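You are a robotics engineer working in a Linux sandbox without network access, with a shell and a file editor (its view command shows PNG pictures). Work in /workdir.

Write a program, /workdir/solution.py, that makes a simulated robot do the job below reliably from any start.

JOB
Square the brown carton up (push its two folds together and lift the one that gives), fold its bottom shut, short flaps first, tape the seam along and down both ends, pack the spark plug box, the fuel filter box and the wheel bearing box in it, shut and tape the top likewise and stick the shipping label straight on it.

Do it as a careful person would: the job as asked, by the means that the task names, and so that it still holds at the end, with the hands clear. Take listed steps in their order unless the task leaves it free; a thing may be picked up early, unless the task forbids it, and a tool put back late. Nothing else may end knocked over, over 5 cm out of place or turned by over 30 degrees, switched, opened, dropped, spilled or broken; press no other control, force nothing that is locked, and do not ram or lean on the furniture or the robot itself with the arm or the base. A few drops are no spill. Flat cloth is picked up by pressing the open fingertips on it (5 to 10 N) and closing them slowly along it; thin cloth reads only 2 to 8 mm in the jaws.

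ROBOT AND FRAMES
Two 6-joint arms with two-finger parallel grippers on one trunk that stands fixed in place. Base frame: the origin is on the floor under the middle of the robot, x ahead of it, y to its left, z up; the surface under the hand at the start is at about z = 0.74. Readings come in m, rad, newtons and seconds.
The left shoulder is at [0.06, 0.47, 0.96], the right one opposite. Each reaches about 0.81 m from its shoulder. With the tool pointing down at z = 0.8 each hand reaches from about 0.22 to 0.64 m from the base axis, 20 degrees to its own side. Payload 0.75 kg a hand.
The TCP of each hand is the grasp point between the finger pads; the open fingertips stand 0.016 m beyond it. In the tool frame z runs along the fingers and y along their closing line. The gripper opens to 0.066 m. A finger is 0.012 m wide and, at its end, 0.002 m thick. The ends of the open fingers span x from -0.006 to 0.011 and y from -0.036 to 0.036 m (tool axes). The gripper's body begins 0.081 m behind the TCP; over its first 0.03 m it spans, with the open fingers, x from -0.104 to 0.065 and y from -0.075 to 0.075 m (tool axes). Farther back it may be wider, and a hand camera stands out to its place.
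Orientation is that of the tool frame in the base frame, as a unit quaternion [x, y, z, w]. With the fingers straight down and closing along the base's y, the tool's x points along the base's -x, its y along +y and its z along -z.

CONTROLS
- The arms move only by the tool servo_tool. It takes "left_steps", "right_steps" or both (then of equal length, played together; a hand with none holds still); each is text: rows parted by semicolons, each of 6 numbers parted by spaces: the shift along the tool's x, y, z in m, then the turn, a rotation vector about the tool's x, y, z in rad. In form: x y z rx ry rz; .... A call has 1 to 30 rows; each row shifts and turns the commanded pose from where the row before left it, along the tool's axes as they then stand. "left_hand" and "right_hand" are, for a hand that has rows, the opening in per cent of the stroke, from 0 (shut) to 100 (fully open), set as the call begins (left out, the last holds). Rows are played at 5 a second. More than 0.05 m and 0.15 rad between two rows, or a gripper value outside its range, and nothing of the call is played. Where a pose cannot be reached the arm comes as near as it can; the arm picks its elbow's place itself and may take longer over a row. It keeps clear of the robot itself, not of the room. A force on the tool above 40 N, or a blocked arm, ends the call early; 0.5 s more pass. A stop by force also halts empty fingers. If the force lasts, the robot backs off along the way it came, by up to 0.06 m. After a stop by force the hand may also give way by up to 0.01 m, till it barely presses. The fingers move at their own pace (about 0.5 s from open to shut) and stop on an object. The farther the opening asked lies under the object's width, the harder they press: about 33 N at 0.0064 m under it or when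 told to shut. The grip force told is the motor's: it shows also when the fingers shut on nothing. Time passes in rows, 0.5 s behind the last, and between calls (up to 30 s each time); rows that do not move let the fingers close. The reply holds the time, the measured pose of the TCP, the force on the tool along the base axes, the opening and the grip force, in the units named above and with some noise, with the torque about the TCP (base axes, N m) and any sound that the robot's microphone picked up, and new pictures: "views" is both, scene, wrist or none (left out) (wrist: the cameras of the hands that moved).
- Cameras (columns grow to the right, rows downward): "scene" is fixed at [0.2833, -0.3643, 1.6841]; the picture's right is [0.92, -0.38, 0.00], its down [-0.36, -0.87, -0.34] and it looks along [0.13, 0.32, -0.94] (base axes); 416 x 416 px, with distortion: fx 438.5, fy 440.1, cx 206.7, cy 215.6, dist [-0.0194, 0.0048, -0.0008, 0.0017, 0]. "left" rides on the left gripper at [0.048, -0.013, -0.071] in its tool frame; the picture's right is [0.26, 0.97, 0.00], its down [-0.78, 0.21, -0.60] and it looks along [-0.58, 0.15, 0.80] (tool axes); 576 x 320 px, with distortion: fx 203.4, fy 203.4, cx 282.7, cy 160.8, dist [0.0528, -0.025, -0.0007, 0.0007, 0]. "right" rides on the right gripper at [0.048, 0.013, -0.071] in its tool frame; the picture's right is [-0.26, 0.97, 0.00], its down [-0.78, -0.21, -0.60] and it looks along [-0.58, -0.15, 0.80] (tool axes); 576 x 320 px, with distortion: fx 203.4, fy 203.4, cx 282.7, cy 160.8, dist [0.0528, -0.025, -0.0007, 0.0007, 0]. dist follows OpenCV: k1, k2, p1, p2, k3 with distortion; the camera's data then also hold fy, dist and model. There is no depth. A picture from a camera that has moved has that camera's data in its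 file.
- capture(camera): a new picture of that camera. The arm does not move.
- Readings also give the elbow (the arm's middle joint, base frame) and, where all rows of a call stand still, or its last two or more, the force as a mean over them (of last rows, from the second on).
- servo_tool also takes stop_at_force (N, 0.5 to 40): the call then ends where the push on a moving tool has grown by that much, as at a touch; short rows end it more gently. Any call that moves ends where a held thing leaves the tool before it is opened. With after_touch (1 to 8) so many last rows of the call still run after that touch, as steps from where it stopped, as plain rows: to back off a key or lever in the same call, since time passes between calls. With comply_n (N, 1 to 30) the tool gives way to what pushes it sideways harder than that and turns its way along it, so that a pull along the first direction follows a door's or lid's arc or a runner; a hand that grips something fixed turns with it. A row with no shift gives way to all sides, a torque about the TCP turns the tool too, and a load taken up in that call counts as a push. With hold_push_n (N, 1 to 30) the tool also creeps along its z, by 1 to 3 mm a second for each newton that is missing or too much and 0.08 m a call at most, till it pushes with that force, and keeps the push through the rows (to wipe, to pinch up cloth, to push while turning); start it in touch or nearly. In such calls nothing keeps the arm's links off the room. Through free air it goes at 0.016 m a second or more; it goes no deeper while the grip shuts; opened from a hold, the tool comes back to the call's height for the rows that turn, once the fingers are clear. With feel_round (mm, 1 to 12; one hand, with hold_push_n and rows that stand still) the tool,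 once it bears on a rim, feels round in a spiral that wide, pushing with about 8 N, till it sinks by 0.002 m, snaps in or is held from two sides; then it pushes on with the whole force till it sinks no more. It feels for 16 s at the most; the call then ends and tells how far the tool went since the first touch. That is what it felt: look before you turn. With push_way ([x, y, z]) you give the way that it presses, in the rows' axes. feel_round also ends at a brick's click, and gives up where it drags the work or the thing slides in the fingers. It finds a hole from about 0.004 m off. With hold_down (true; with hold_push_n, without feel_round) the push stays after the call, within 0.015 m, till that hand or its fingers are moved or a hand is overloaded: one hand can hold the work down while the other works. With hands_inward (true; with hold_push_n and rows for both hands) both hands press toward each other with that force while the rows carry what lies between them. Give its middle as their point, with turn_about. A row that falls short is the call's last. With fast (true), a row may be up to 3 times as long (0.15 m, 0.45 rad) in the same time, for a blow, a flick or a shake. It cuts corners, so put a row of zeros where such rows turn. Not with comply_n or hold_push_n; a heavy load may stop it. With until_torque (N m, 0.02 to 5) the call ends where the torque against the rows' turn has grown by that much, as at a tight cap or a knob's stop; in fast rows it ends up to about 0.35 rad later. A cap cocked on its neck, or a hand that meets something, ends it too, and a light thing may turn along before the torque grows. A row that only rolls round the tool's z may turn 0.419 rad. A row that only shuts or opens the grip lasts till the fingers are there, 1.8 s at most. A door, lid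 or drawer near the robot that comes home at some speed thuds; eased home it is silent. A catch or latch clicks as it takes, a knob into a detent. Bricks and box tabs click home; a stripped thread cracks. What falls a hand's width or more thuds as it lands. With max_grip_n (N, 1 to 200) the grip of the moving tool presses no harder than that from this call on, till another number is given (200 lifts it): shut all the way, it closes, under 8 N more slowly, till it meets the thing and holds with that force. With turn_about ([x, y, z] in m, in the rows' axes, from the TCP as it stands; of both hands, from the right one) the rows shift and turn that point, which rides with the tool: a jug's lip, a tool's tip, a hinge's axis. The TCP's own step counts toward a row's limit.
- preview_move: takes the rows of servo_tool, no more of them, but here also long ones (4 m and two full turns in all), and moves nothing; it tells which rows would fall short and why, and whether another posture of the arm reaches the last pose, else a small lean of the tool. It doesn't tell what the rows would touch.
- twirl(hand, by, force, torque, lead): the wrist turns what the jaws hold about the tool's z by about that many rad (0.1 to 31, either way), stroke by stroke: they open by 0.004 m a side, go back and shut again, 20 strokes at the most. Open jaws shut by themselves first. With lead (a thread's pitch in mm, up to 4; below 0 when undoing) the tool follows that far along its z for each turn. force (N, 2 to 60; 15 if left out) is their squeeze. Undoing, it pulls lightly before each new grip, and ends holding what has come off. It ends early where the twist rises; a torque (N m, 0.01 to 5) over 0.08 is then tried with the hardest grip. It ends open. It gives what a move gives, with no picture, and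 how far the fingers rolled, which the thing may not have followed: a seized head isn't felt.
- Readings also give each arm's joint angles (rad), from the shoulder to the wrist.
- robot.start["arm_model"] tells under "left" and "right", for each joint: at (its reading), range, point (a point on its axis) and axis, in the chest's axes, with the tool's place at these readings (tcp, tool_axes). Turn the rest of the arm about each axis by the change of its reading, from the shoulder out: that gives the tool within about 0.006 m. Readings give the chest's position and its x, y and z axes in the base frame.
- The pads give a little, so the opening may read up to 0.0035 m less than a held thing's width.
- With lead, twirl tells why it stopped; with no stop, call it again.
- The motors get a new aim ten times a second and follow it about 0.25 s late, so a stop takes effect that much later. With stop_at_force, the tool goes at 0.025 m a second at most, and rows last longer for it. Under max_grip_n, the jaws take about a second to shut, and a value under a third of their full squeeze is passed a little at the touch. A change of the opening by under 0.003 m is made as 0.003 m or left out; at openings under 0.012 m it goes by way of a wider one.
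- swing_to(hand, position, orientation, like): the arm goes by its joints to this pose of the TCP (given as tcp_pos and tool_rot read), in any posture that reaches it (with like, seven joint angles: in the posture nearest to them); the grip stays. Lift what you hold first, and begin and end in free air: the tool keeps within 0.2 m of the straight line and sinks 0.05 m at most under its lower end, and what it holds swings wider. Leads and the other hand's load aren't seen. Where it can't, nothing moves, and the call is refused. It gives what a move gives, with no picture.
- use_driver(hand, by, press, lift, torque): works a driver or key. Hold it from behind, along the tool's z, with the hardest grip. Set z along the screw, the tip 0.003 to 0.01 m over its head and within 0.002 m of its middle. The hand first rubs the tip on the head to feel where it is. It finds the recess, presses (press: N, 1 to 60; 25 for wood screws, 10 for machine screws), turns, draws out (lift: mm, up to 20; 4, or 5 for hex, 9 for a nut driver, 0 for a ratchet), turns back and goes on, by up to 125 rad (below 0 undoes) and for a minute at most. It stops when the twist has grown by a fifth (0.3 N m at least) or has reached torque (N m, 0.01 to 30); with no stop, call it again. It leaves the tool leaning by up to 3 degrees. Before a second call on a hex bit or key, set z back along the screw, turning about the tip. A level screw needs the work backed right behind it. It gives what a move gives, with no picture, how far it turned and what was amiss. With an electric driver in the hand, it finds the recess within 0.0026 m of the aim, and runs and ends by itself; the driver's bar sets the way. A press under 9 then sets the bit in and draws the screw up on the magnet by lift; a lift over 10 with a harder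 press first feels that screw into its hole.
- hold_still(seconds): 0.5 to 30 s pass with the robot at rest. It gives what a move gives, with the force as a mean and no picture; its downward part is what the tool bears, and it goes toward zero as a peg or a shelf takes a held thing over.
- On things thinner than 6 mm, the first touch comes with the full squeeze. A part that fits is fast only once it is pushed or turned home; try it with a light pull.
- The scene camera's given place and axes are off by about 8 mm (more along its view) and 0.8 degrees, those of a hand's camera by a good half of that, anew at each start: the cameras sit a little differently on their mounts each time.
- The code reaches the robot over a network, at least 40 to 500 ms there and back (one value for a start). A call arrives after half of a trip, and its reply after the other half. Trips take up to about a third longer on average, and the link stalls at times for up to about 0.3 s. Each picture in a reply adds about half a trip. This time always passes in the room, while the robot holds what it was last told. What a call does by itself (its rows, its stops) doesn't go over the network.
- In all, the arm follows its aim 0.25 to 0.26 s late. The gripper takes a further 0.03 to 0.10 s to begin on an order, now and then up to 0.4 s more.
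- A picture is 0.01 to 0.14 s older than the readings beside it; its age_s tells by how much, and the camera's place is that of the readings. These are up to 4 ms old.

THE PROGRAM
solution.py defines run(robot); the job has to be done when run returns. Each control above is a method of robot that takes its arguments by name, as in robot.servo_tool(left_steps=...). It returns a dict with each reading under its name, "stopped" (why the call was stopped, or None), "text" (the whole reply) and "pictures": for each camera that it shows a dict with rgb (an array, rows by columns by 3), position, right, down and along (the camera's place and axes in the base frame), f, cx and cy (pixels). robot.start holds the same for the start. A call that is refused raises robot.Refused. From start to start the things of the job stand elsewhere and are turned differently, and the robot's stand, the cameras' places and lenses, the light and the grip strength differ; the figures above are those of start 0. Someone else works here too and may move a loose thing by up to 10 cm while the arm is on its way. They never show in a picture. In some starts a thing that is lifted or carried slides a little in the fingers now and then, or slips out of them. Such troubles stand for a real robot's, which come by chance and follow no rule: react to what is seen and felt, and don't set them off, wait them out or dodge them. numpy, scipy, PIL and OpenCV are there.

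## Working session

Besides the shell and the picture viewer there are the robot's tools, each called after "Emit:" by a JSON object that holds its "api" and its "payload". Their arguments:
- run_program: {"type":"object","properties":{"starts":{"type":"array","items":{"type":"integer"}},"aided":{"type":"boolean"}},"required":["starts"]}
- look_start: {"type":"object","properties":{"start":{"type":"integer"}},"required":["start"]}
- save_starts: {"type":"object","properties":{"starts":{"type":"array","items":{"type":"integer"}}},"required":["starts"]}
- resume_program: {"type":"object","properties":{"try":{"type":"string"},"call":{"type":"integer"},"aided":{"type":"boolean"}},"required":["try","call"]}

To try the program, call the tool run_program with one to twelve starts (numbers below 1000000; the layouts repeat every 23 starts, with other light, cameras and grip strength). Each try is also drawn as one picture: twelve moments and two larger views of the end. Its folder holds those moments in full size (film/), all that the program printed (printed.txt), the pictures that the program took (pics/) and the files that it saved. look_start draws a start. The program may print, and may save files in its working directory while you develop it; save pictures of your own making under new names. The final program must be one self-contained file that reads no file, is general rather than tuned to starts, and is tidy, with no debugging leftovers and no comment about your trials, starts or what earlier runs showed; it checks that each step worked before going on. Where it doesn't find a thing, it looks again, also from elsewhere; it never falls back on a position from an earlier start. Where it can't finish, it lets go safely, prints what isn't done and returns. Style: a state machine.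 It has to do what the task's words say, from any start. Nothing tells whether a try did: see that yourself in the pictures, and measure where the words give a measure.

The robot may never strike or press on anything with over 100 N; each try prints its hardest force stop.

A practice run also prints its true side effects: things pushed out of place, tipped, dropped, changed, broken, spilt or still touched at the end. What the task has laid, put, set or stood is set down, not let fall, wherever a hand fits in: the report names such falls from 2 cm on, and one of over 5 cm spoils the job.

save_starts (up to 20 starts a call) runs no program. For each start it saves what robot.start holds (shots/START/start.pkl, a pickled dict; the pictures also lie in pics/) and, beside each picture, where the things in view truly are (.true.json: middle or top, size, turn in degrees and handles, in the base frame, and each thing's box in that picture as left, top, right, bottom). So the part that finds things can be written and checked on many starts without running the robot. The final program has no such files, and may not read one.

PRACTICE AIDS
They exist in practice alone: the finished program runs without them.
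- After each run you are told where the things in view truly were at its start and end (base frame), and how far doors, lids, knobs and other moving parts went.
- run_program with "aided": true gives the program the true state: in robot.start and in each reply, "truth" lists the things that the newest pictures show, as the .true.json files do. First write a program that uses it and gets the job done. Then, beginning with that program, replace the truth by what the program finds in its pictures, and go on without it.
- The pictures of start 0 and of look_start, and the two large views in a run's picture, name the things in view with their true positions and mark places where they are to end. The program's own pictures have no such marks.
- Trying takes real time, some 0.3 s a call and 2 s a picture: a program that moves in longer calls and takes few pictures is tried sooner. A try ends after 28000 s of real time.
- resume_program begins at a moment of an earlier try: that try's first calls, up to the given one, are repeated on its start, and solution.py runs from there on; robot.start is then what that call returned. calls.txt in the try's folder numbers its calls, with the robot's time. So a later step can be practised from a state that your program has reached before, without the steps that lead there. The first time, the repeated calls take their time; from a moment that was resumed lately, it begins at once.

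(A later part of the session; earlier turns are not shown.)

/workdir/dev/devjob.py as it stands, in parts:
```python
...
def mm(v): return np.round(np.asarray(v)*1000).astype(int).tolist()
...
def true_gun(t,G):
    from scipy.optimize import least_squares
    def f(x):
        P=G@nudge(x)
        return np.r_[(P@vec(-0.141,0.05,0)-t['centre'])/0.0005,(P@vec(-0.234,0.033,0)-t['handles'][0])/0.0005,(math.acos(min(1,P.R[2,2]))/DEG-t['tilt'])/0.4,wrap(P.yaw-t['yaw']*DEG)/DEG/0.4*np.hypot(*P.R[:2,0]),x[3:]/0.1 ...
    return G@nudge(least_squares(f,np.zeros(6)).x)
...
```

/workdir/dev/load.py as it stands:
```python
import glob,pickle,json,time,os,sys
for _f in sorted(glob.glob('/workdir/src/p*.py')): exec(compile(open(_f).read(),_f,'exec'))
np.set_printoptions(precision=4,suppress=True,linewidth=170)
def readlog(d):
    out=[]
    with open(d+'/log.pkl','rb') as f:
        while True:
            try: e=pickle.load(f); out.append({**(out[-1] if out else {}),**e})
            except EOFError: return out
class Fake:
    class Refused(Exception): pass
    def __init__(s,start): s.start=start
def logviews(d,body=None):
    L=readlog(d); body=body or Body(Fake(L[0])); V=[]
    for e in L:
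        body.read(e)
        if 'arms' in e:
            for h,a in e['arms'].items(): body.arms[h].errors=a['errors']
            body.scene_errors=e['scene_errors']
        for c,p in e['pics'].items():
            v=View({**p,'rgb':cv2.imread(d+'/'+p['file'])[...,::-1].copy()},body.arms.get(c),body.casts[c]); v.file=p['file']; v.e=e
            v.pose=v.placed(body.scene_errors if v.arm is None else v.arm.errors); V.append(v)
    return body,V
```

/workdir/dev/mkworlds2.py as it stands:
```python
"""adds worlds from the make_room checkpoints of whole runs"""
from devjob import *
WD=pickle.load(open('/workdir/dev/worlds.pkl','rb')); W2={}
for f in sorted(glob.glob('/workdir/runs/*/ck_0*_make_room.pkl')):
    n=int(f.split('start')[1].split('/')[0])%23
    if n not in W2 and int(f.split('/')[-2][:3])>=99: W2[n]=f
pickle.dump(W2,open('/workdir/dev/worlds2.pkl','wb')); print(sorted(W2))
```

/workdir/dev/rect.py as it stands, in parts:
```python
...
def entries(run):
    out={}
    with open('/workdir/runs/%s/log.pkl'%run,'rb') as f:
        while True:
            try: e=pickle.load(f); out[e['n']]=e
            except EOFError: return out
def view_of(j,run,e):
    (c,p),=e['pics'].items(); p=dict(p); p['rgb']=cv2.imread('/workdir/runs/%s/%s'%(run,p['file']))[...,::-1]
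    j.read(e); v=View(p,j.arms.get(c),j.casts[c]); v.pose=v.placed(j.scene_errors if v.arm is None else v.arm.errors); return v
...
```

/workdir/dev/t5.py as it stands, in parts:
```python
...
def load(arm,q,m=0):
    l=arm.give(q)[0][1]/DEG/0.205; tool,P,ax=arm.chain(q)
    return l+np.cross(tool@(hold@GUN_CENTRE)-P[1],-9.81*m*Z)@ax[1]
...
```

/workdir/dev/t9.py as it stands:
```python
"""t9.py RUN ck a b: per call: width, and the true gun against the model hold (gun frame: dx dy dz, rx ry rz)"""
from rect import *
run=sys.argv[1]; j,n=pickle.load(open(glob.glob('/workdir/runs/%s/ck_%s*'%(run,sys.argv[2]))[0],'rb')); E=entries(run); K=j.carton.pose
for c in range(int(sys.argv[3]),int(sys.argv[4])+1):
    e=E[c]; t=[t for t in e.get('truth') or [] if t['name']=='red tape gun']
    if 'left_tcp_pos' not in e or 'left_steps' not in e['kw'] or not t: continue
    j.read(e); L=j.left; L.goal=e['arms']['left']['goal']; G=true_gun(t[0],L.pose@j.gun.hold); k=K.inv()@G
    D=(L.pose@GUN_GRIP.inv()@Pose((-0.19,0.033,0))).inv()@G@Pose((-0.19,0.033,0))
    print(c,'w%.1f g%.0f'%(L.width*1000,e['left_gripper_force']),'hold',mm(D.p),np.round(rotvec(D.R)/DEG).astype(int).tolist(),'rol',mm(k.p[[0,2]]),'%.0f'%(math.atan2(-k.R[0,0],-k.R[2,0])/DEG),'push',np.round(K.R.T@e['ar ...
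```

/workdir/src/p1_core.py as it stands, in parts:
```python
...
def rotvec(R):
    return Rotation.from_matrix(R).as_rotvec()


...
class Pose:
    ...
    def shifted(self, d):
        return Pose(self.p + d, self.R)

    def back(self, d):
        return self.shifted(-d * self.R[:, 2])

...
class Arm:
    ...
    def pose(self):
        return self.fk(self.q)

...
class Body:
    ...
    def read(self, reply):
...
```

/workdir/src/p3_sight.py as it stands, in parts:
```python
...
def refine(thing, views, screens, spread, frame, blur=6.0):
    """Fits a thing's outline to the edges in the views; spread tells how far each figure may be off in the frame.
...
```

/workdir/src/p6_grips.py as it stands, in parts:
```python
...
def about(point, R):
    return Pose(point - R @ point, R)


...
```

```bash
cd /workdir; cat > dev/t10.py <<'E'
from rect import *
rows=[]
for f in sorted(glob.glob('/workdir/runs/102_*/ck_*_tape.pkl')):
    run=f.split('/')[-2]; j,n=pickle.load(open(f,'rb')); E=entries(run); K=j.carton.pose; w0=None; out=[]; seen=set()
    for c in range(n+1,n+45):
        e=E[c]; t=[t for t in e.get('truth') or [] if t['name']=='red tape gun']
        if 'left_tcp_pos' not in e or 'left_steps' not in e['kw'] or not t: continue
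        j.read(e); L=j.left; G=true_gun(t[0],L.pose@j.gun.hold); k=K.inv()@G; F=e['arms']['left']['push']
        if w0 is None: w0=L.width; g0=e['left_gripper_force']
        tw=rotvec(((L.pose@GUN_GRIP.inv()).inv()@G).R)[2]/DEG
        p=np.round(K.R.T@F,1); key=(p[0],p[2])
        if L.pose.gap(L.fk(e['arms']['left']['goal']))[0]>0.03: continue
        rows.append(((L.width-w0)*1000,tw))
        if key in ((4.5,0),(4.5,1),(6,0),(6,1),(1,-10),(-6.5,0),(-6.5,-1),(-2.5,0)) and key not in seen:
            seen.add(key); out.append('%s:%.0f/%.1f z%.0f'%({4.5:'N',6:'N6',1:'T',-6.5:'F',-2.5:'C'}[key[0]],tw,(L.width-w0)*1000,k.p[2]*1000))
    print(run[9:],j.end[0],'g%.0f w%.1f'%(g0,w0*1000),' '.join(out))
r=np.array(rows)
for a,b in ((-1,.15),(.15,.5),(.5,1),(1,1.5),(1.5,2),(2,2.5),(2.5,4)):
    m=(r[:,0]>a)&(r[:,0]<=b); print('%.1f-%.1f: %.1f+-%.1f n%d'%(a,b,abs(r[m,1]).mean(),abs(r[m,1]).std(),m.sum()),end='; ')
E
python3 dev/t10.py
```

```text
12 b g17 w21.9 N:5/0.8 z14 N6:7/1.5 z10 N6:10/1.9 z38 T:-3/0.5 z66 F:-8/1.9 z15 F:-9/2.3 z-26 C:-11/2.4 z-0
12 b g20 w22.2 N:6/0.8 z13 N:9/1.5 z39 T:-1/-0.4 z66 F:-5/0.7 z26 F:-5/0.7 z-14 C:-7/1.3 z4
12 t g20 w21.8 N:4/0.6 z19 N:6/1.2 z50 T:1/0.0 z65 F:-2/0.6 z38 F:-4/0.8 z-1 C:-8/1.9 z10
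14 b g27 w21.7 N:5/0.7 z2 N:7/1.9 z31 T:-4/0.7 z67 F:-1/0.0 z30 F:-7/1.5 z-12 C:-10/2.2 z-1
14 b g27 w21.7 N:2/0.3 z18 N:5/1.1 z44 T:-1/0.0 z66 F:-3/0.3 z36 F:-5/0.7 z-4 C:-9/1.9 z6
16 b g24 w21.8 N:3/0.3 z14 N:5/0.9 z45 T:-1/0.0 z65 F:-2/0.2 z40 F:-3/0.3 z4 C:-8/1.4 z7
16 t g28 w21.8 N:2/0.2 z17 N:4/0.7 z45 T:-1/0.0 z65 F:-1/0.0 z41 F:-1/0.0 z13 C:-6/1.2 z12
17 b g28 w21.6 N:2/0.2 z21 N:3/0.5 z59 T:0/0.0 z66 F:-1/0.5 z44 F:-2/0.2 z9 C:-7/1.6 z11
17 t g28 w21.6 N:1/0.2 z19 N:3/0.5 z58 T:1/0.0 z64 F:-0/0.0 z39 F:-1/0.0 z11 C:-4/0.8 z15
19 b g33 w21.7 N:1/0.0 z18 N:4/0.5 z46 T:0/0.0 z65 F:1/0.0 z39 F:-1/0.0 z12 C:-4/0.7 z13
2 b g27 w21.6 N:3/0.6 z18 N:5/1.0 z42 T:-1/0.0 z67 F:-5/1.0 z35 F:-6/1.2 z-5 C:-9/2.0 z7
2 t g27 w21.6 N:2/0.2 z24 N:4/1.0 z48 T:-1/0.0 z65 F:-2/0.2 z40 F:-3/0.4 z6 C:-7/1.6 z10
20 b g27 w21.8 N:2/0.1 z21 N:4/0.6 z48 T:-0/0.0 z65 F:-2/0.1 z37 F:-4/0.6 z-0 C:-7/1.3 z7
20 t g33 w21.8 N:2/0.0 z18 N:3/0.5 z53 T:-1/0.0 z65 F:-1/0.0 z43 F:-1/0.0 z10 C:-6/1.2 z11
7 b g33 w21.7 N:1/0.0 z19 N:3/0.3 z58 T:-0/0.0 z66 F:-0/0.0 z39 F:-1/0.0 z9 C:-4/0.6 z16
7 t g33 w21.7 N:1/0.0 z18 N:3/0.3 z56 T:-0/0.0 z65 F:-1/0.0 z42 F:-1/0.0 z12 C:-4/0.6 z14
-1.0-0.1: 0.6+-0.6 n255; 0.1-0.5: 2.1+-0.6 n18; 0.5-1.0: 4.1+-0.9 n48; 1.0-1.5: 6.9+-0.8 n39; 1.5-2.0: 8.0+-0.9 n36; 2.0-2.5: 10.3+-0.4 n13; 2.5-4.0: nan+-nan n0; /workdir/dev/t10.py:19: RuntimeWarning: Mean of empty slice.
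  m=(r[:,0]>a)&(r[:,0]<=b); print('%.1f-%.1f: %.1f+-%.1f n%d'%(a,b,abs(r[m,1]).mean(),abs(r[m,1]).std(),m.sum()),end='; ')
numpy/_core/_methods.py:144: RuntimeWarning: invalid value encountered in scalar divide
  ret = ret.dtype.type(ret / rcount)
numpy/_core/_methods.py:222: RuntimeWarning: Degrees of freedom <= 0 for slice
  ret = _var(a, axis=axis, dtype=dtype, out=out, ddof=ddof,
numpy/_core/_methods.py:180: RuntimeWarning: invalid value encountered in divide
  arrmean = um.true_divide(arrmean, div, out=arrmean,
numpy/_core/_methods.py:214: RuntimeWarning: invalid value encountered in scalar divide
  ret = ret.dtype.type(ret / rcount)
```

```bash
cd /workdir; python3 dev/t9.py 102_start14 1[67] 172 186 | sed -E 's/, /,/g' | cut -c1-120; grep -E "^ *#?(54[0-6]) " runs/102_start20/log.txt | cut -c1-110 | sed -E 's/, /,/g';  grep -E "^ *#?(66[3-6]) " runs/102_start12/log.txt | cut -c1-110 | sed -E 's/, /,/g'; ls runs/102_start20/p05[56]*.png runs/102_start17/p02[56]*.png | xargs -n1 basename | tr '\n' ' '; ls runs/102_start20 runs/102_start17 | grep -E "ck_.*(lay_down|fetch_label)"
```

```text
172 w21.7 g28 hold [10,-4,2] [0,7,0] rol [-131,112] -42 push [0.0,0.0] dq5 0.2 e [1,1,-4] 
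174 w21.7 g27 hold [10,-4,3] [-1,7,0] rol [-126,32] -46 push [0.0,0.0] dq5 -0.2 e [0,0,-3] 
175 w21.7 g27 hold [10,-4,2] [0,7,0] rol [-126,37] -46 push [0.0,0.0] dq5 0.2 e [0,1,2] 
176 w21.7 g27 hold [9,-4,2] [0,7,0] rol [-125,36] -46 push [0.0,0.0] dq5 0.2 e [1,0,-1] 
177 w21.7 g27 hold [9,-4,2] [0,7,0] rol [-123,12] -46 push [0.0,0.0] dq5 0.6 e [-4,2,-2] 
178 w22.4 g27 hold [11,-3,2] [0,7,5] rol [-124,2] -42 push [4.5,0.0] dq5 0.0 e [0,0,-3] ['rip']
179 w23.6 g28 hold [12,-3,2] [0,7,7] rol [-123,31] -46 push [4.5,1.0] dq5 -0.2 e [3,-1,3] 
180 w21.7 g27 hold [11,-4,2] [1,7,1] rol [-95,66] -19 push [1.5,0.0] dq5 -8.3 e [-19,-1,-8] 
181 w21.7 g26 hold [10,-4,2] [0,7,0] rol [-91,66] -13 push [1.5,0.0] dq5 -1.5 e [3,-1,1] 
182 w22.0 g27 hold [9,-3,3] [1,6,-3] rol [-86,67] -10 push [1.5,-10.0] dq5 -0.3 e [3,0,8] ['snap,rip']
183 w22.4 g27 hold [9,-4,2] [1,6,-4] rol [-76,67] -11 push [1.0,-10.0] dq5 -0.7 e [-3,2,7] ['rip']
  #541 heard: rip
 541 roll [0.125,0.038,86.0,-6.5,0.0] T [127,-1,43] lean 86 ax [0,-1] r [-3,-1,-2]
  #542 heard: rip,rip
 542 roll [0.125,0.008,86.0,-6.5,-1.0] T [127,-2,10] lean 85 ax [1,-1] r [-3,-1,-2]
  #543 heard: snap,rip
 543 roll [0.125,0.016,48.0,-2.5,0.0] T [127,0,11] lean 45 ax [2,0] r [-3,-1,-2]
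 544 roll [0.15,0.02,53.0] T [163,0,11] lean 47 ax [2,-1] r [-3,-1,-2]
  #545 heard: snap
 545 roll [0.17,0.09,35.0] T [186,1,83] lean 29 ax [2,0] r [-3,-1,-2]
  #664 heard: rip
 664 roll [0.125,0.038,86.0,-6.5,0.0] T [128,-5,38] lean 84 ax [-2,-1] r [-2,-1,-3]
  #665 heard: rip,snap,rip
 665 roll [0.125,0.008,86.0,-6.5,-1.0] T [128,-7,-1] lean 81 ax [-2,-1] r [-2,-1,-3]
 666 roll [0.125,0.016,48.0,-2.5,0.0] T [136,-8,10] lean 42 ax [-1,-2] r [-2,-1,-3]
p0250_left.png p0262_scene.png p0263_left.png p0264_right.png p0266_scene.png p0267_left.png p0268_right.png p0556_scene.png p0557_left.png p0558_right.png p0561_scene.png p0562_right.png p0566_scene.png p0567_right.png ck_269_lay_down.pkl
ck_572_fetch_label.pkl
ck_261_lay_down.pkl
ck_559_fetch_label.pkl
```

```bash
cd /workdir; cat > dev/t11.py <<'E'
from rect import *
S={'old':[((0.002,0.001,0.0007,0.02,0.15,0.02),12)],'new':[((0.008,0.002,0.004,0.03,0.15,0.04),12)],'two':[((0.008,0.002,0.004,0.03,0.15,0.04),24),((0.008,0.002,0.004,0.03,0.15,0.04),10)]}
res={k:[] for k in S}
for f in sorted(glob.glob('/workdir/runs/102_*/ck_*_tape.pkl')+glob.glob('/workdir/runs/102_*/ck_*_return_gun.pkl')):
    run=f.split('/')[-2]; j,n=pickle.load(open(f,'rb')); E=entries(run)
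    c=next(c for c in range(n+1,n+9) if E[c]['pics']); e=E[c]; t=[t for t in e.get('truth') or [] if t['name']=='red tape gun']
    if not t or 'left' not in e['pics']: continue
    j.read(E[c-1]); v=view_of(j,run,e); L=j.left; h0=j.gun.hold; T=true_gun(t[0],L.pose@h0); o=[]
    for k,steps in S.items():
        j.gun.pose=L.pose@h0
        for sp,bl in steps: sh,cnt=refine(j.gun,[v],[],sp,L.pose.back(-0.01),bl)
        d=(T.inv()@j.gun.pose); res[k].append(np.r_[d.p*1000,rotvec(d.R)/DEG]); o.append('%s %.2f'%(mm(d.p),sh))
    if max(abs(res[k][-1][:3]).max() for k in S)>5.5: print(run[9:],f[-8:-4],c,'before',mm((T.inv()@L.pose@h0).p),*o)
for k in S: r=np.array(res[k]); print(k,len(r),'mean',r.mean(0).round(1),'sd',r.std(0).round(1))
E
python3 dev/t11.py | sed -E 's/, /,/g'; grep -E "^ *#?(30[0-9]) |^TROUB" runs/102_start19/log.txt | head -5| cut -c1-150
```

```text
12 tape 220 before [-1,-5,-7] [0,0,-2] 0.65 [-2,1,-10] 0.51 [-2,2,-13] 0.61
12 _gun 254 before [-1,4,-7] [0,0,-3] 0.35 [-1,3,-10] 0.46 [-2,3,-14] 0.55
12 tape 326 before [-4,-12,2] [-1,-4,0] 0.27 [0,1,-7] 0.48 [-2,3,-16] 0.44
12 _gun 359 before [-2,6,-8] [0,1,-4] 0.51 [0,2,-5] 0.58 [-1,1,-11] 0.57
12 tape 640 before [-1,-2,0] [1,0,10] 0.62 [0,4,3] 0.52 [0,6,3] 0.48
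14 tape 173 before [-8,3,6] [-9,2,8] 0.45 [-1,5,-1] 0.62 [-1,5,-2] 0.70
14 _gun 207 before [-9,3,-4] [-10,1,0] 0.30 [-5,0,-6] 0.33 [-4,1,-5] 0.44
14 tape 292 before [0,4,0] [0,4,5] 0.47 [0,7,3] 0.50 [1,12,4] 0.39
14 _gun 325 before [-6,6,-1] [-8,3,5] 0.17 [-3,3,-2] 0.18 [-3,3,-5] 0.26
16 tape 223 before [3,-3,-1] [3,-2,2] 0.66 [1,1,-10] 0.52 [1,3,-13] 0.44
16 _gun 258 before [3,3,-5] [3,2,0] 0.50 [1,2,-8] 0.68 [1,4,-10] 0.72
16 _gun 568 before [2,0,0] [2,-1,4] 0.77 [1,1,-4] 0.67 [1,2,-7] 0.61
17 tape 216 before [1,-4,11] [1,-3,10] 0.56 [1,0,-2] 0.79 [1,2,-4] 0.74
17 _gun 250 before [-2,4,4] [2,1,7] 0.50 [3,8,3] 0.51 [3,10,4] 0.48
17 tape 528 before [1,-1,2] [1,0,7] 0.50 [0,0,2] 0.47 [0,0,0] 0.54
17 _gun 558 before [2,3,3] [1,2,1] 0.39 [1,7,-8] 0.45 [0,7,-13] 0.43
19 tape 269 before [5,4,-2] [3,2,1] 0.50 [2,4,-9] 0.30 [1,6,-16] 0.33
19 _gun 300 before [-1,0,-7] [0,1,-6] 0.11 [0,2,-10] 0.08 [0,2,-10] 0.20
2 tape 206 before [2,0,-3] [1,1,-1] 0.50 [0,2,-12] 0.42 [0,4,-18] 0.54
2 _gun 240 before [1,4,-11] [1,-1,-3] 0.50 [0,3,-17] 0.77 [-1,3,-22] 0.81
2 _gun 531 before [1,4,-7] [1,-1,-3] 0.63 [1,4,-14] 0.71 [0,4,-20] 0.70
20 tape 215 before [1,-2,-2] [2,-1,-1] 0.53 [1,0,-6] 0.38 [0,0,-12] 0.35
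20 _gun 249 before [1,0,-4] [0,-3,0] 0.17 [-1,0,-10] 0.37 [-2,2,-16] 0.42
20 _gun 547 before [0,0,1] [0,-3,3] 0.31 [-2,0,-8] 0.29 [-3,2,-13] 0.38
7 tape 176 before [6,0,3] [4,-2,-3] 0.59 [4,-2,-4] 0.56 [3,-2,-6] 0.56
7 tape 487 before [4,-3,2] [4,-5,-1] 0.39 [3,-1,-17] 0.52 [2,0,-20] 0.53
7 _gun 519 before [1,-1,3] [0,-3,1] 0.78 [-1,0,-10] 0.68 [-2,1,-15] 0.70
old 32 mean [ 0.3 -0.5  1.4 -0.8 -0.8 -0.4] sd [3.3 2.2 4.1 0.6 1.  0.6]
new 32 mean [ 0.3  1.9 -5.4 -0.7  0.4  0.1] sd [1.7 2.6 5.8 0.6 1.6 0.6]
two 32 mean [-0.   2.9 -8.7 -0.8  0.9  0.4] sd [1.8 3.2 7.5 0.7 2.  0.7]
TROUBLE square bottom call 61 the fingers slid over a fold of the flat carton ['p7_carton.py", line 136, in square', 'p1_core.py", line 471, in expect
 300 gauge [1, 1, 2] [-0.2, -0.5, 0.4] [] TRUE [1, 0, 7] [0.8, -1.4, -0.1]
TROUBLE return_gun bottom call 305 the left arm cannot follow a path near [0.505 0.349 0.877] ['p8_job.py", line 106, in return_gun', 'p1_core.py", li
TROUBLE place top call 531 the carton is not between the hands ['p7_carton.py", line 201, in place', 'p7_carton.py", line 181, in carry', 'p1_core.py"
```

```bash
cd /workdir; sed -i "s/^S=.*/S={'old':[((0.002,0.001,0.0007,0.02,0.15,0.02),12)],'x':[((0.008,0.001,0.0007,0.02,0.15,0.02),12)],'x2':[((0.008,0.001,0.0005,0.01,0.1,0.02),20)],'x3':[((0.008,0.0005,0.0005,0.01,0.03,0.02),20)]}/; s/>5.5: print/>55: print/" dev/t11.py; python3 dev/t11.py | sed -E 's/, /,/g'; cat > dev/t12.py <<'E'
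from dryjob import *
import devjob
W2=pickle.load(open('/workdir/dev/worlds2.pkl','rb')); GS=[]
for n in sorted(W2):
    j=pickle.load(open(W2[n],'rb'))[0]; GS.append((n,j.gun.pose,j.left))
def rolled2(G,angle,lift,h):
    rim,swing=vec(-0.106,0.113,-0.027),max(0.0,h*DEG-G.yaw)*np.clip((angle-30)/55,0,1)
    return (G@about(rim,rz(swing)@rx(-angle*DEG))).shifted(lift*Z)
for h in (14,20,26):
    o=[]
    for n,G,L in GS:
        worst=(9,)
        for a,l in ((10,0),(30,0),(45,0),(60,0),(75,0),(85,0),(85,.05),(85,.1)):
            for piv in (0,7):
                q=L.ik(rolled2(G,a,l,h)@(about(0.01*Z,ry(-piv*DEG))@GUN_GRIP.inv()).inv(),-1); m=np.minimum(q-L.LIMITS[:,0],L.LIMITS[:,1]-q)
                worst=min(worst,(m.min(),m.argmin(),a,l,piv))
        o.append('%d:%.0f(q%d a%d p%d)'%(n,worst[0]/DEG,worst[1],worst[2],worst[4]))
    print(h,' '.join(o))
E
cd dev; python3 mkworlds2.py; python3 t12.py
```

```text
old 32 mean [ 0.3 -0.5  1.4 -0.8 -0.8 -0.4] sd [3.3 2.2 4.1 0.6 1.  0.6]
x 32 mean [ 1.1 -0.4  2.4 -0.8 -1.  -0.4] sd [1.9 2.3 6.3 0.6 1.7 0.6]
x2 32 mean [ 1.  -0.2  1.2 -0.5 -0.7 -0.3] sd [1.7 2.1 4.5 0.6 1.  0.5]
x3 32 mean [ 1.1 -0.5  0.8 -0.5 -0.6 -0.3] sd [1.8 2.2 4.3 0.6 1.  0.6]
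[1, 2, 3, 5, 7, 8, 11, 12, 13, 14, 15, 16, 17, 19, 20]
14 1:1(q3 a10 p7) 2:5(q3 a10 p7) 3:8(q3 a10 p7) 5:9(q3 a10 p7) 7:8(q3 a10 p7) 8:13(q3 a10 p0) 11:7(q3 a10 p0) 12:7(q3 a10 p7) 13:11(q3 a10 p7) 14:6(q3 a10 p0) 15:9(q3 a10 p7) 16:10(q3 a10 p0) 17:6(q3 a10 p7) 19:0(q3 a10 p7) 20:13(q3 a10 p0)
20 1:1(q3 a10 p7) 2:5(q3 a10 p7) 3:8(q3 a10 p7) 5:9(q3 a10 p7) 7:8(q3 a10 p7) 8:13(q3 a10 p0) 11:7(q3 a10 p0) 12:7(q3 a10 p7) 13:11(q3 a10 p7) 14:6(q3 a10 p0) 15:9(q3 a10 p7) 16:10(q3 a10 p0) 17:6(q3 a10 p7) 19:0(q3 a10 p7) 20:13(q3 a10 p0)
26 1:1(q3 a10 p7) 2:5(q3 a10 p7) 3:8(q3 a10 p7) 5:9(q3 a10 p7) 7:8(q3 a10 p7) 8:13(q3 a10 p0) 11:7(q3 a10 p0) 12:7(q3 a10 p7) 13:11(q3 a10 p7) 14:6(q3 a10 p0) 15:9(q3 a10 p7) 16:10(q3 a10 p0) 17:6(q3 a10 p7) 19:0(q3 a10 p7) 20:13(q3 a10 p0)
```

```bash
cd /workdir; wc -l src/*.py; cat src/p8_job.py
```

```text
   523 src/p1_core.py
   230 src/p2_survey.py
   193 src/p3_sight.py
    88 src/p4_things.py
   184 src/p5_cell.py
   151 src/p6_grips.py
   319 src/p7_carton.py
   325 src/p8_job.py
    86 src/p9_machine.py
  2099 total


# ---------------------------------------------------------------- taping

GUN_VIA = gun_over(flat(0.52, 0.34, 20 * DEG), 0, 0.92, -35)   # where the gun hangs between its board and the carton
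WALL, TOP = END + SHEET + ROLLER, LID + ROLLER                 # the roller's middle on an end and on top
SEAM = np.r_[-END - vec(0.034, 0.018), np.linspace(-0.09, 0.09, 7), END + vec(0.018, 0.034)]    # from end to end
GUN_PLAY = (0.002, 0.001, 0.0007, 0.02, 0.15, 0.02)            # how far the gun may shift and turn between the fingers
EYES_ENDS = ((0.26, 0.1, 0.17), (0.23, 0.17, 0.2))


class Taper(Folder):
    """The states that use the tape gun. The right hand holds the long flaps down meanwhile."""

    gun = gun_place = None
    gun_dropped = False

    def fetch_gun(self):
        """Takes the gun by its handle and rolls it up on the rim of its roll, where the fingers can bear it."""
        gun, left = self.gun, self.left
        self.find(gun, [left], swing=math.pi)
        self.approach(gun, lambda: {left: grasping(gun.pose).back(0.07)}, -1, left_hand=70)
        self.move({left: grasping(gun.pose)}, speed=0.05)
        self.settle(left)
        self.grip(left, 0)
        self.pause(0.5)
        if not 0.016 < left.width < 0.028:
            raise Trouble("the handle of the tape gun is not in the fingers")
        place = gun.pose
        self.gun_place = self.gun_place if self.gun_dropped else place
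        self.take(left, gun, left.pose.inv() @ place)
        self.gauge(left, (0.004, 0.002, 0.004, 0.03, 0.002, 0.01))
        gun.hold = (about(0.01 * Z, ry(-4.5 * DEG)) @ GUN_GRIP.inv()).shifted(gun.hold @ GUN_GRIP.p)
        self.move({left: [rolled(place, angle, -0.003 * cos(angle)) @ GUN_GRIP for angle in range(15, 86, 10)]},
                  speed=0.06, spin=0.4, push={left: 1.5 * Z})
        left.load, left.probe = (GUN_MASS, gun.hold @ GUN_CENTRE), gun.hold.p
        self.move({left: rolled(place, 85, 0.1) @ gun.hold.inv()}, speed=0.06, push={left: 0 * Z})
        return "tape"

    def roll(self, *stations, speed=0.035):
        """Leads the roller through stations: place along the seam, height, lean, and push forward and upward."""
        self.follow([self.left], lambda _, *station: taping(self.gun.hold, self.carton.pose, *station), stations,
                    speed=speed, spin=0.35)
        self.expect([self.left], 0.016, "the roller has left its way")

    def hold_down(self, pose):
        """Shifts the right hand's hold on the carton's top, while the roller keeps the carton down."""
        right = self.right
        self.press({right: 0 * Z}, 3)
        self.move({right: [right.target.back(0.03).shifted(0.01 * Z), pose.back(0.03).shifted(0.005 * Z)]})
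        self.move({right: pose}, speed=0.04)
        self.press({right: -20 * Z})

    def tape(self):
        """Lays one strip up the near end, along the seam and down the far end, and cuts it.

        On the ends the handle leans far over, so that the push on the roller does not pry the fingers open.
        """
        K, left = self.carton.pose, self.left
        way = (GUN_VIA, gun_over(flat(0.36, 0.2, 25 * DEG), 0, K.p[2] + 0.14, -35), gun_over(K, -0.14, 0.12, -42))
        self.move({left: [pose @ self.gun.hold.inv() for pose in way]})
        self.gauge(left, GUN_PLAY)
        left.probe = self.gun.hold.p
        self.roll((-WALL - 0.009, 0.04, -46), speed=0.06)
        self.settle(left)
        self.heard = []
        self.roll((-WALL, 0.019, -46), speed=0.015)
        for push in (4.5, 6, 8):
            self.roll(*[(-WALL, 0.019, -46, push)] * 3)
            if "rip" in self.heard:
                break
        else:
            raise Trouble("the tape did not stick to the near end")
        self.roll((-WALL, 0.025, -48, push, 1), (-WALL, 0.05, -52, push, 1), speed=0.025)
        self.roll((-WALL, 0.062, -48, 2, 1), (-0.123, 0.074, -34, 0.5, 1), (-0.104, 0.072, -12, 1.5, 0), speed=0.025)
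        self.roll((-0.104, TOP, -8, 1.5, -1), (-0.102, TOP, -8, 1.5, -5), (-0.099, TOP, -8, 1.5, -10), speed=0.01)
        self.roll((-0.085, TOP, -8, 1, -10))
        self.hold_down(holding_side(K))
        self.roll((0, TOP, -8, 1, -10), (0.06, TOP, 0, 1, -9), (0.1, TOP, 20, 1, -7))
        self.hold_down(straddling(K @ Pose(-0.06 * X)))
        self.roll((0.104, TOP, 20, 1, -6), (0.125, 0.064, 25, 1, 0), (0.1335, 0.052, 35, 0, -1), (0.1335, 0.044, 60, 0, -1),
                  (0.13, 0.038, 86, 0, -0.5), (WALL, 0.038, 86), (WALL, 0.038, 86, -6.5, 0), speed=0.02)
        self.roll((WALL, 0.033, 86, -6.5, -1), (WALL, 0.008, 86, -6.5, -1), speed=0.02)
        self.heard = []
        for lean in range(48, 17, -6):
            self.roll((WALL, 0.016, lean, -2.5, 0))
            if "snap" in self.heard:
                break
        self.roll((WALL + 0.025, 0.02, lean + 5))
        self.roll((0.17, 0.09, 35), speed=0.1)
        return "return_gun"

    def return_gun(self):
        """Lays the gun down where it lay, and takes the right hand off the carton."""
        gun, left, right = self.gun, self.left, self.right
        self.move({left: GUN_VIA @ gun.hold.inv()})
        self.gauge(left, GUN_PLAY)
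        tool = gun.hold.inv()
        self.move({left: [rolled(self.gun_place, 85, lift) @ tool for lift in (0.1, 0.015)]})
        self.settle(left)
        self.move({left: rolled(self.gun_place, 85) @ tool}, speed=0.03)
        left.load = (0.4 * GUN_MASS, left.load[1])
        self.move({left: [rolled(self.gun_place, angle) @ tool for angle in (75, 60, 45, 30, 20, 10)]}, speed=0.06, spin=0.4)
        self.leave(left, self.gun_place)
        self.grip(left, 0.046)
        self.move({left: left.target.back(0.1)}, speed=0.08)
        self.press({right: 0 * Z})
        self.move({right: right.target.back(0.04).shifted(0.03 * Z)})
        return "check_seam"

    def tape_in(self, view):
        """At each point of SEAM, whether the view shows tape (1), bare card (-1) or neither (0)."""
        K, x = self.carton.pose, np.clip(SEAM, -END - SHEET, END + SHEET)
        across = np.r_[np.linspace(-0.012, 0.012, 10), np.linspace(0.044, 0.062, 5), np.linspace(-0.062, -0.044, 5)]
        points = np.stack([K @ np.column_stack([x, 0 * x + y, LID - abs(SEAM - x)]) for y in across], 1)
        normals = np.where((SEAM == x)[:, None], Z, np.outer(np.sign(x), K.R[:, 0]))
        sights = view.pose.p - points[:, 0]
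        uv = view.project(points).reshape(len(SEAM), -1, 2)
        _, red, yellow = np.moveaxis(pick(view.tints, uv).reshape(len(SEAM), 4, 5, 3).mean(2), 2, 0)
        clear = view.shows(uv).all(1) & (yellow > 0.12).all(1)
        clear &= (sights * normals).sum(1) > 0.3 * np.linalg.norm(sights, axis=1)
        return clear * np.sign(red[:, :2].min(1) - red[:, 2:].mean(1) - 0.035)

    def check_seam(self):
        """Looks from both ends whether the tape lies along the seam and down the walls."""
        carton, votes = self.carton, np.zeros(len(SEAM))
        carton.taped = True
        for x, y, z in EYES_ENDS:
            views = self.look_at(carton.pose.p, {arm: carton.pose.R @ (arm.side * x, arm.side * y, z) for arm in self.both})
            if not self.fit(carton, views):
                views = self.find(carton, self.both)
            votes += sum(map(self.tape_in, views[1:]))
            if (votes > 0).all():
                break
        if (votes < 0).any() or (votes > 0).mean() < 0.8:
            raise Trouble("the tape does not cover the seam and both ends")
        self.undone.remove(f"shut and tape its {self.end}")
        return "lay_down" if self.end == "bottom" else "fetch_label"


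# ---------------------------------------------------------------- packing and labelling

FLOOR = -0.0448
# Size and colours of each box; its place in the carton; the lean of the fingers, and how far along the box they grip.
SPARES = {"spark plug box": ((0.088, 0.026, 0.026), (RED, WHITE, UNCLEAR), (0.024, 0.014), 10, -0.01),
          "fuel filter box": ((0.07, 0.036, 0.034), (GREEN, WHITE, UNCLEAR, MAT), (0.02, -0.026), 10, -0.004),
          "wheel bearing box": ((0.048, 0.048, 0.024), (BLUE, WHITE, UNCLEAR), (-0.046, 0), 0, 0.008)}
LABEL_Y = -0.035
PEELING = ((-0.052, 0.008), (-0.08, 0.025), (-0.13, 0.06), (-0.16, 0.1))       # along and above the feeder
LAYING = ((-0.024, 0.054), (-0.033, 0.04), (-0.039, 0.025), (-0.042, 0.01))    # along and above the carton's top


class Job(Taper):
    """The states that find everything, pack the boxes and stick the label on."""

    label = feeder = nip = None

    def take_stock(self):
        """Calibrates the arms and cameras, and finds everything on the table."""
        (blank, gun_board, spares), views, _ = survey(self)
        self.carton, self.gun, self.label = make_flat_carton(flat(*blank.place, TABLE)), make_gun(), make_label()
        self.boxes = [make_box(name, *spare[:2]) for name, spare in SPARES.items()]
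        leaflet = make_leaflet()
        boards = [block("board", flat(*slab.place, TABLE), (*slab.size, 0.006)) for slab in (gun_board, spares)]
        self.spares_board = boards[1]
        self.things += [*boards, self.carton, block("tub", flat(0.7, -0.62, 0, TABLE), (0.5, 0.4, 0.11))]
        wanted = [(leaflet, (0.68, 0), 0.12, 0.1), (self.gun, gun_board.place, 0.2, math.pi)]
        wanted += [(thing, spares.place, 0.2, math.pi / 2) for thing in (self.label, *self.boxes)]
        for thing, near, reach, swing in wanted:
            thing.pose.p[:2] = near[:2]
            showing = [view for view in views if view.shows(view.project(thing.pose.p + 0.03 * Z))[0]]
            if not self.spot(thing, showing, reach, swing):
                self.find(thing, [self.left if near[1] > 0 else self.right], reach, swing)
            self.things.append(thing)
        label = self.label
        if (label.pose.p[:2] - spares.place[:2]) @ label.pose.R[:2, 0] < 0:
            label.pose = label.pose @ Pose(R=rz(math.pi))
        self.feeder = block("feeder", label.pose @ Pose((0.026, 0, -0.0755)), (0.118, 0.12, 0.075))
        self.things.append(self.feeder)
        return "make_room"

    def best_pinch(self, box):
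        """The tool's pose in the frame of a box that leaves the hand most room to pick it up."""
        (length, width, height), _, _, lean, along = SPARES[box.name]
        right, solids = self.right, self.obstacles(box, self.table)

        def worth(pinch):
            poses = [(box.pose @ pinch).shifted(up * Z) for up in (0, 0.03, 0.07)]
            room = min(right.room(pose, 1) for pose in poses)
            if room < 0.1:
                return -1.0
            postures = [right.ik(pose, 1) for pose in poses]
            gap = min(self.clearance(right, postures, solids, width + 0.02).min(), 0.012)
            return gap + 0.004 * min(room, 0.4) - 0.001 * abs(postures[0][5])

        headings = range(0, 360, 90 if length == width else 180)
        return max((pinching(Pose(), height, heading, lean, along) for heading in headings), key=worth)

    def holds(self, box):
        return abs(self.right.width - SPARES[box.name][0][1]) < 0.006

    def fetch_box(self):
        box, right = self.boxes[0], self.right
        (_, width, height), _, _, lean, along = SPARES[box.name]
        self.find(box, [right], swing=math.pi / 2)
        self.approach(box, lambda: {right: (box.pose @ self.best_pinch(box)).shifted(0.045 * Z)}, 1,
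                      right_hand=min(100, 100 * (width + 0.02) / STROKE))
        self.move({right: box.pose @ self.best_pinch(box)}, speed=0.05)
        self.settle(right)
        self.grip(right, 0, 12)
        self.pause(0.7)
        if not self.holds(box):
            raise Trouble(f"the {box.name} is not in the fingers")
        self.take(right, box, pinching(Pose(), height, 0, lean, along).inv())
        self.move({right: right.target.shifted(0.04 * Z)}, speed=0.05)
        return "pack"

    def pack(self):
        """Sets the box in the fingers down on the carton's floor."""
        box, right, carton = self.boxes[0], self.right, self.carton
        (_, _, height), _, (x, y), lean, along = SPARES[box.name]
        pinch = pinching(Pose(), height, 0, lean, along)

        def over():
            return carton.pose @ Pose((x / 2 - 0.02, y / 2 - 0.01, 0.11 + height / 2)) @ pinch

        self.approach(carton, lambda: {right: over()}, 1, watch=[self.left])
        self.gauge(right, (0.006, 0.001, 0.004, 0.02, 0.15, 0.02))
        spot = carton.pose @ Pose((x, y, FLOOR + height / 2 + 0.002))
        lowest = (spot @ pinch @ box.hold @ box.cloud)[:, 2].min()
        down = (spot @ pinch).shifted((spot.p[2] - height / 2 - lowest) * Z)
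        self.move({right: [down.shifted(up * Z) for up in (0.09, 0.02)]}, speed=0.07)
        self.settle(right)
        self.move({right: down}, speed=0.03)
        if not self.holds(box):
            raise Lost(f"the {box.name} has left the fingers")
        self.leave(right, spot)
        self.grip(right, right.width + 0.009, 12)
        self.move({right: [down.shifted(0.09 * Z), over()]}, speed=0.08)
        self.undone.remove(f"pack the {self.boxes.pop(0).name}")
        if not self.fit(carton, self.views(*self.both)):
            self.find(carton, self.both)
        return "place"

    def best_nip(self):
        """The turn of the fingers that leaves the hand room both at the feeder and over the carton."""
        right, solids = self.right, self.obstacles(self.label, self.feeder, self.carton)

        def worth(yaw):
            poses = [nipping(self.label.pose, yaw, *station) for station in PEELING]
            poses += [nipping(self.carton.pose, yaw, x, LID + z, LABEL_Y) for x, z in LAYING]
            room = min(right.room(pose, -1) for pose in poses)
            if room < 0.05:
                return -1.0
            gap = self.clearance(right, [right.ik(pose, -1) for pose in poses], solids, 0.03).min()
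            return min(gap, 0.02) + 0.05 * min(room, 0.2) - 0.00005 * abs(yaw)

        return max(range(-70, 71, 10), key=worth)

    def fetch_label(self):
        """Nips the end of the label that stands out from the feeder, and peels it off."""
        label, right = self.label, self.right
        self.find(label, [right])
        yaw = self.nip = self.best_nip()
        self.approach(label, lambda: {right: nipping(label.pose, yaw, -0.085, 0.004)}, -1, right_hand=40, max_grip_n=200)
        self.move({right: [nipping(label.pose, yaw, x, 0) for x in (-0.07, -0.043 - 0.004 * abs(sin(yaw)))]}, speed=0.04)
        self.settle(right, within=0.001)
        self.grip(right, 0)
        self.pause(0.7)
        self.move({right: [nipping(label.pose, yaw, *station) for station in PEELING]}, speed=0.03)
        if self.fit(label, self.views()):
            raise Trouble("the label is still on its feeder")
        self.things.remove(label)
        return "stick_label"

    def dab(self, point):
        """Presses the left fingertips on a point of the label, coming from above."""
        left, pose = self.left, resting(point, rz(self.carton.pose.yaw) @ slant(-90, 28))
        self.move({left: pose.shifted(0.014 * Z)}, speed=0.06)
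        self.move({left: pose}, speed=0.025)
        self.press({left: -8 * Z})

    def lift_off(self, arm, height):
        self.press({arm: 0 * Z}, 2)
        self.move({arm: arm.target.shifted(height * Z)}, speed=0.06)

    def over_label(self):
        left = self.left
        self.travel({left: left.posture(resting(self.label.pose @ vec(0.02, 0, 0.05), rz(self.carton.pose.yaw) @ slant(-90, 28)), 1)},
                    left_hand=55)
        self.anchor(left)

    def stick_label(self):
        """Lowers the label onto the top, free end first, and lets go of it once the left hand holds it down."""
        carton, label, (left, right) = self.carton, self.label, self.both

        def laying(x, z, y=0.0):
            return nipping(carton.pose, self.nip, x, LID + z, LABEL_Y + y)

        self.move({right: [laying(-0.09, 0.12, -0.05), laying(-0.024, 0.08)]})
        self.settle(right)
        self.find(carton, [left])
        self.move({right: [laying(*station) for station in LAYING]}, speed=0.025)
        label.pose = carton.pose @ Pose((0, LABEL_Y, LID + 0.0005))
        self.over_label()
        self.dab(label.pose @ (0.02 * X))
        self.grip(right, 0.008)
        self.move({right: laying(-0.062, 0.008)}, speed=0.02)
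        self.move({right: laying(-0.1, 0.04)}, speed=0.04)
        self.lift_off(left, 0.04)
        return "press_label"

    def press_label(self):
        """Dabs the label down all over, and looks how it sits."""
        carton, label = self.carton, self.label
        self.find(label, self.both, 0.06, 0.4)
        self.over_label()
        for x, y in ((-0.03, 0), (-0.03, 0.024), (-0.03, -0.024), (0.03, -0.024), (0.03, 0.024)):
            self.dab(label.pose @ vec(x, y, 0))
            self.lift_off(self.left, 0.014)
        self.fit(carton, self.find(label, self.both, 0.06, 0.4))
        seat = carton.pose.inv() @ label.pose
        if abs(wrap(seat.yaw, math.pi)) < 6 * DEG and abs(seat.p[0]) < END - 0.05 and abs(seat.p[1]) < SIDE - 0.03:
            self.undone.remove("stick the label straight on it")
        return "finish"
```

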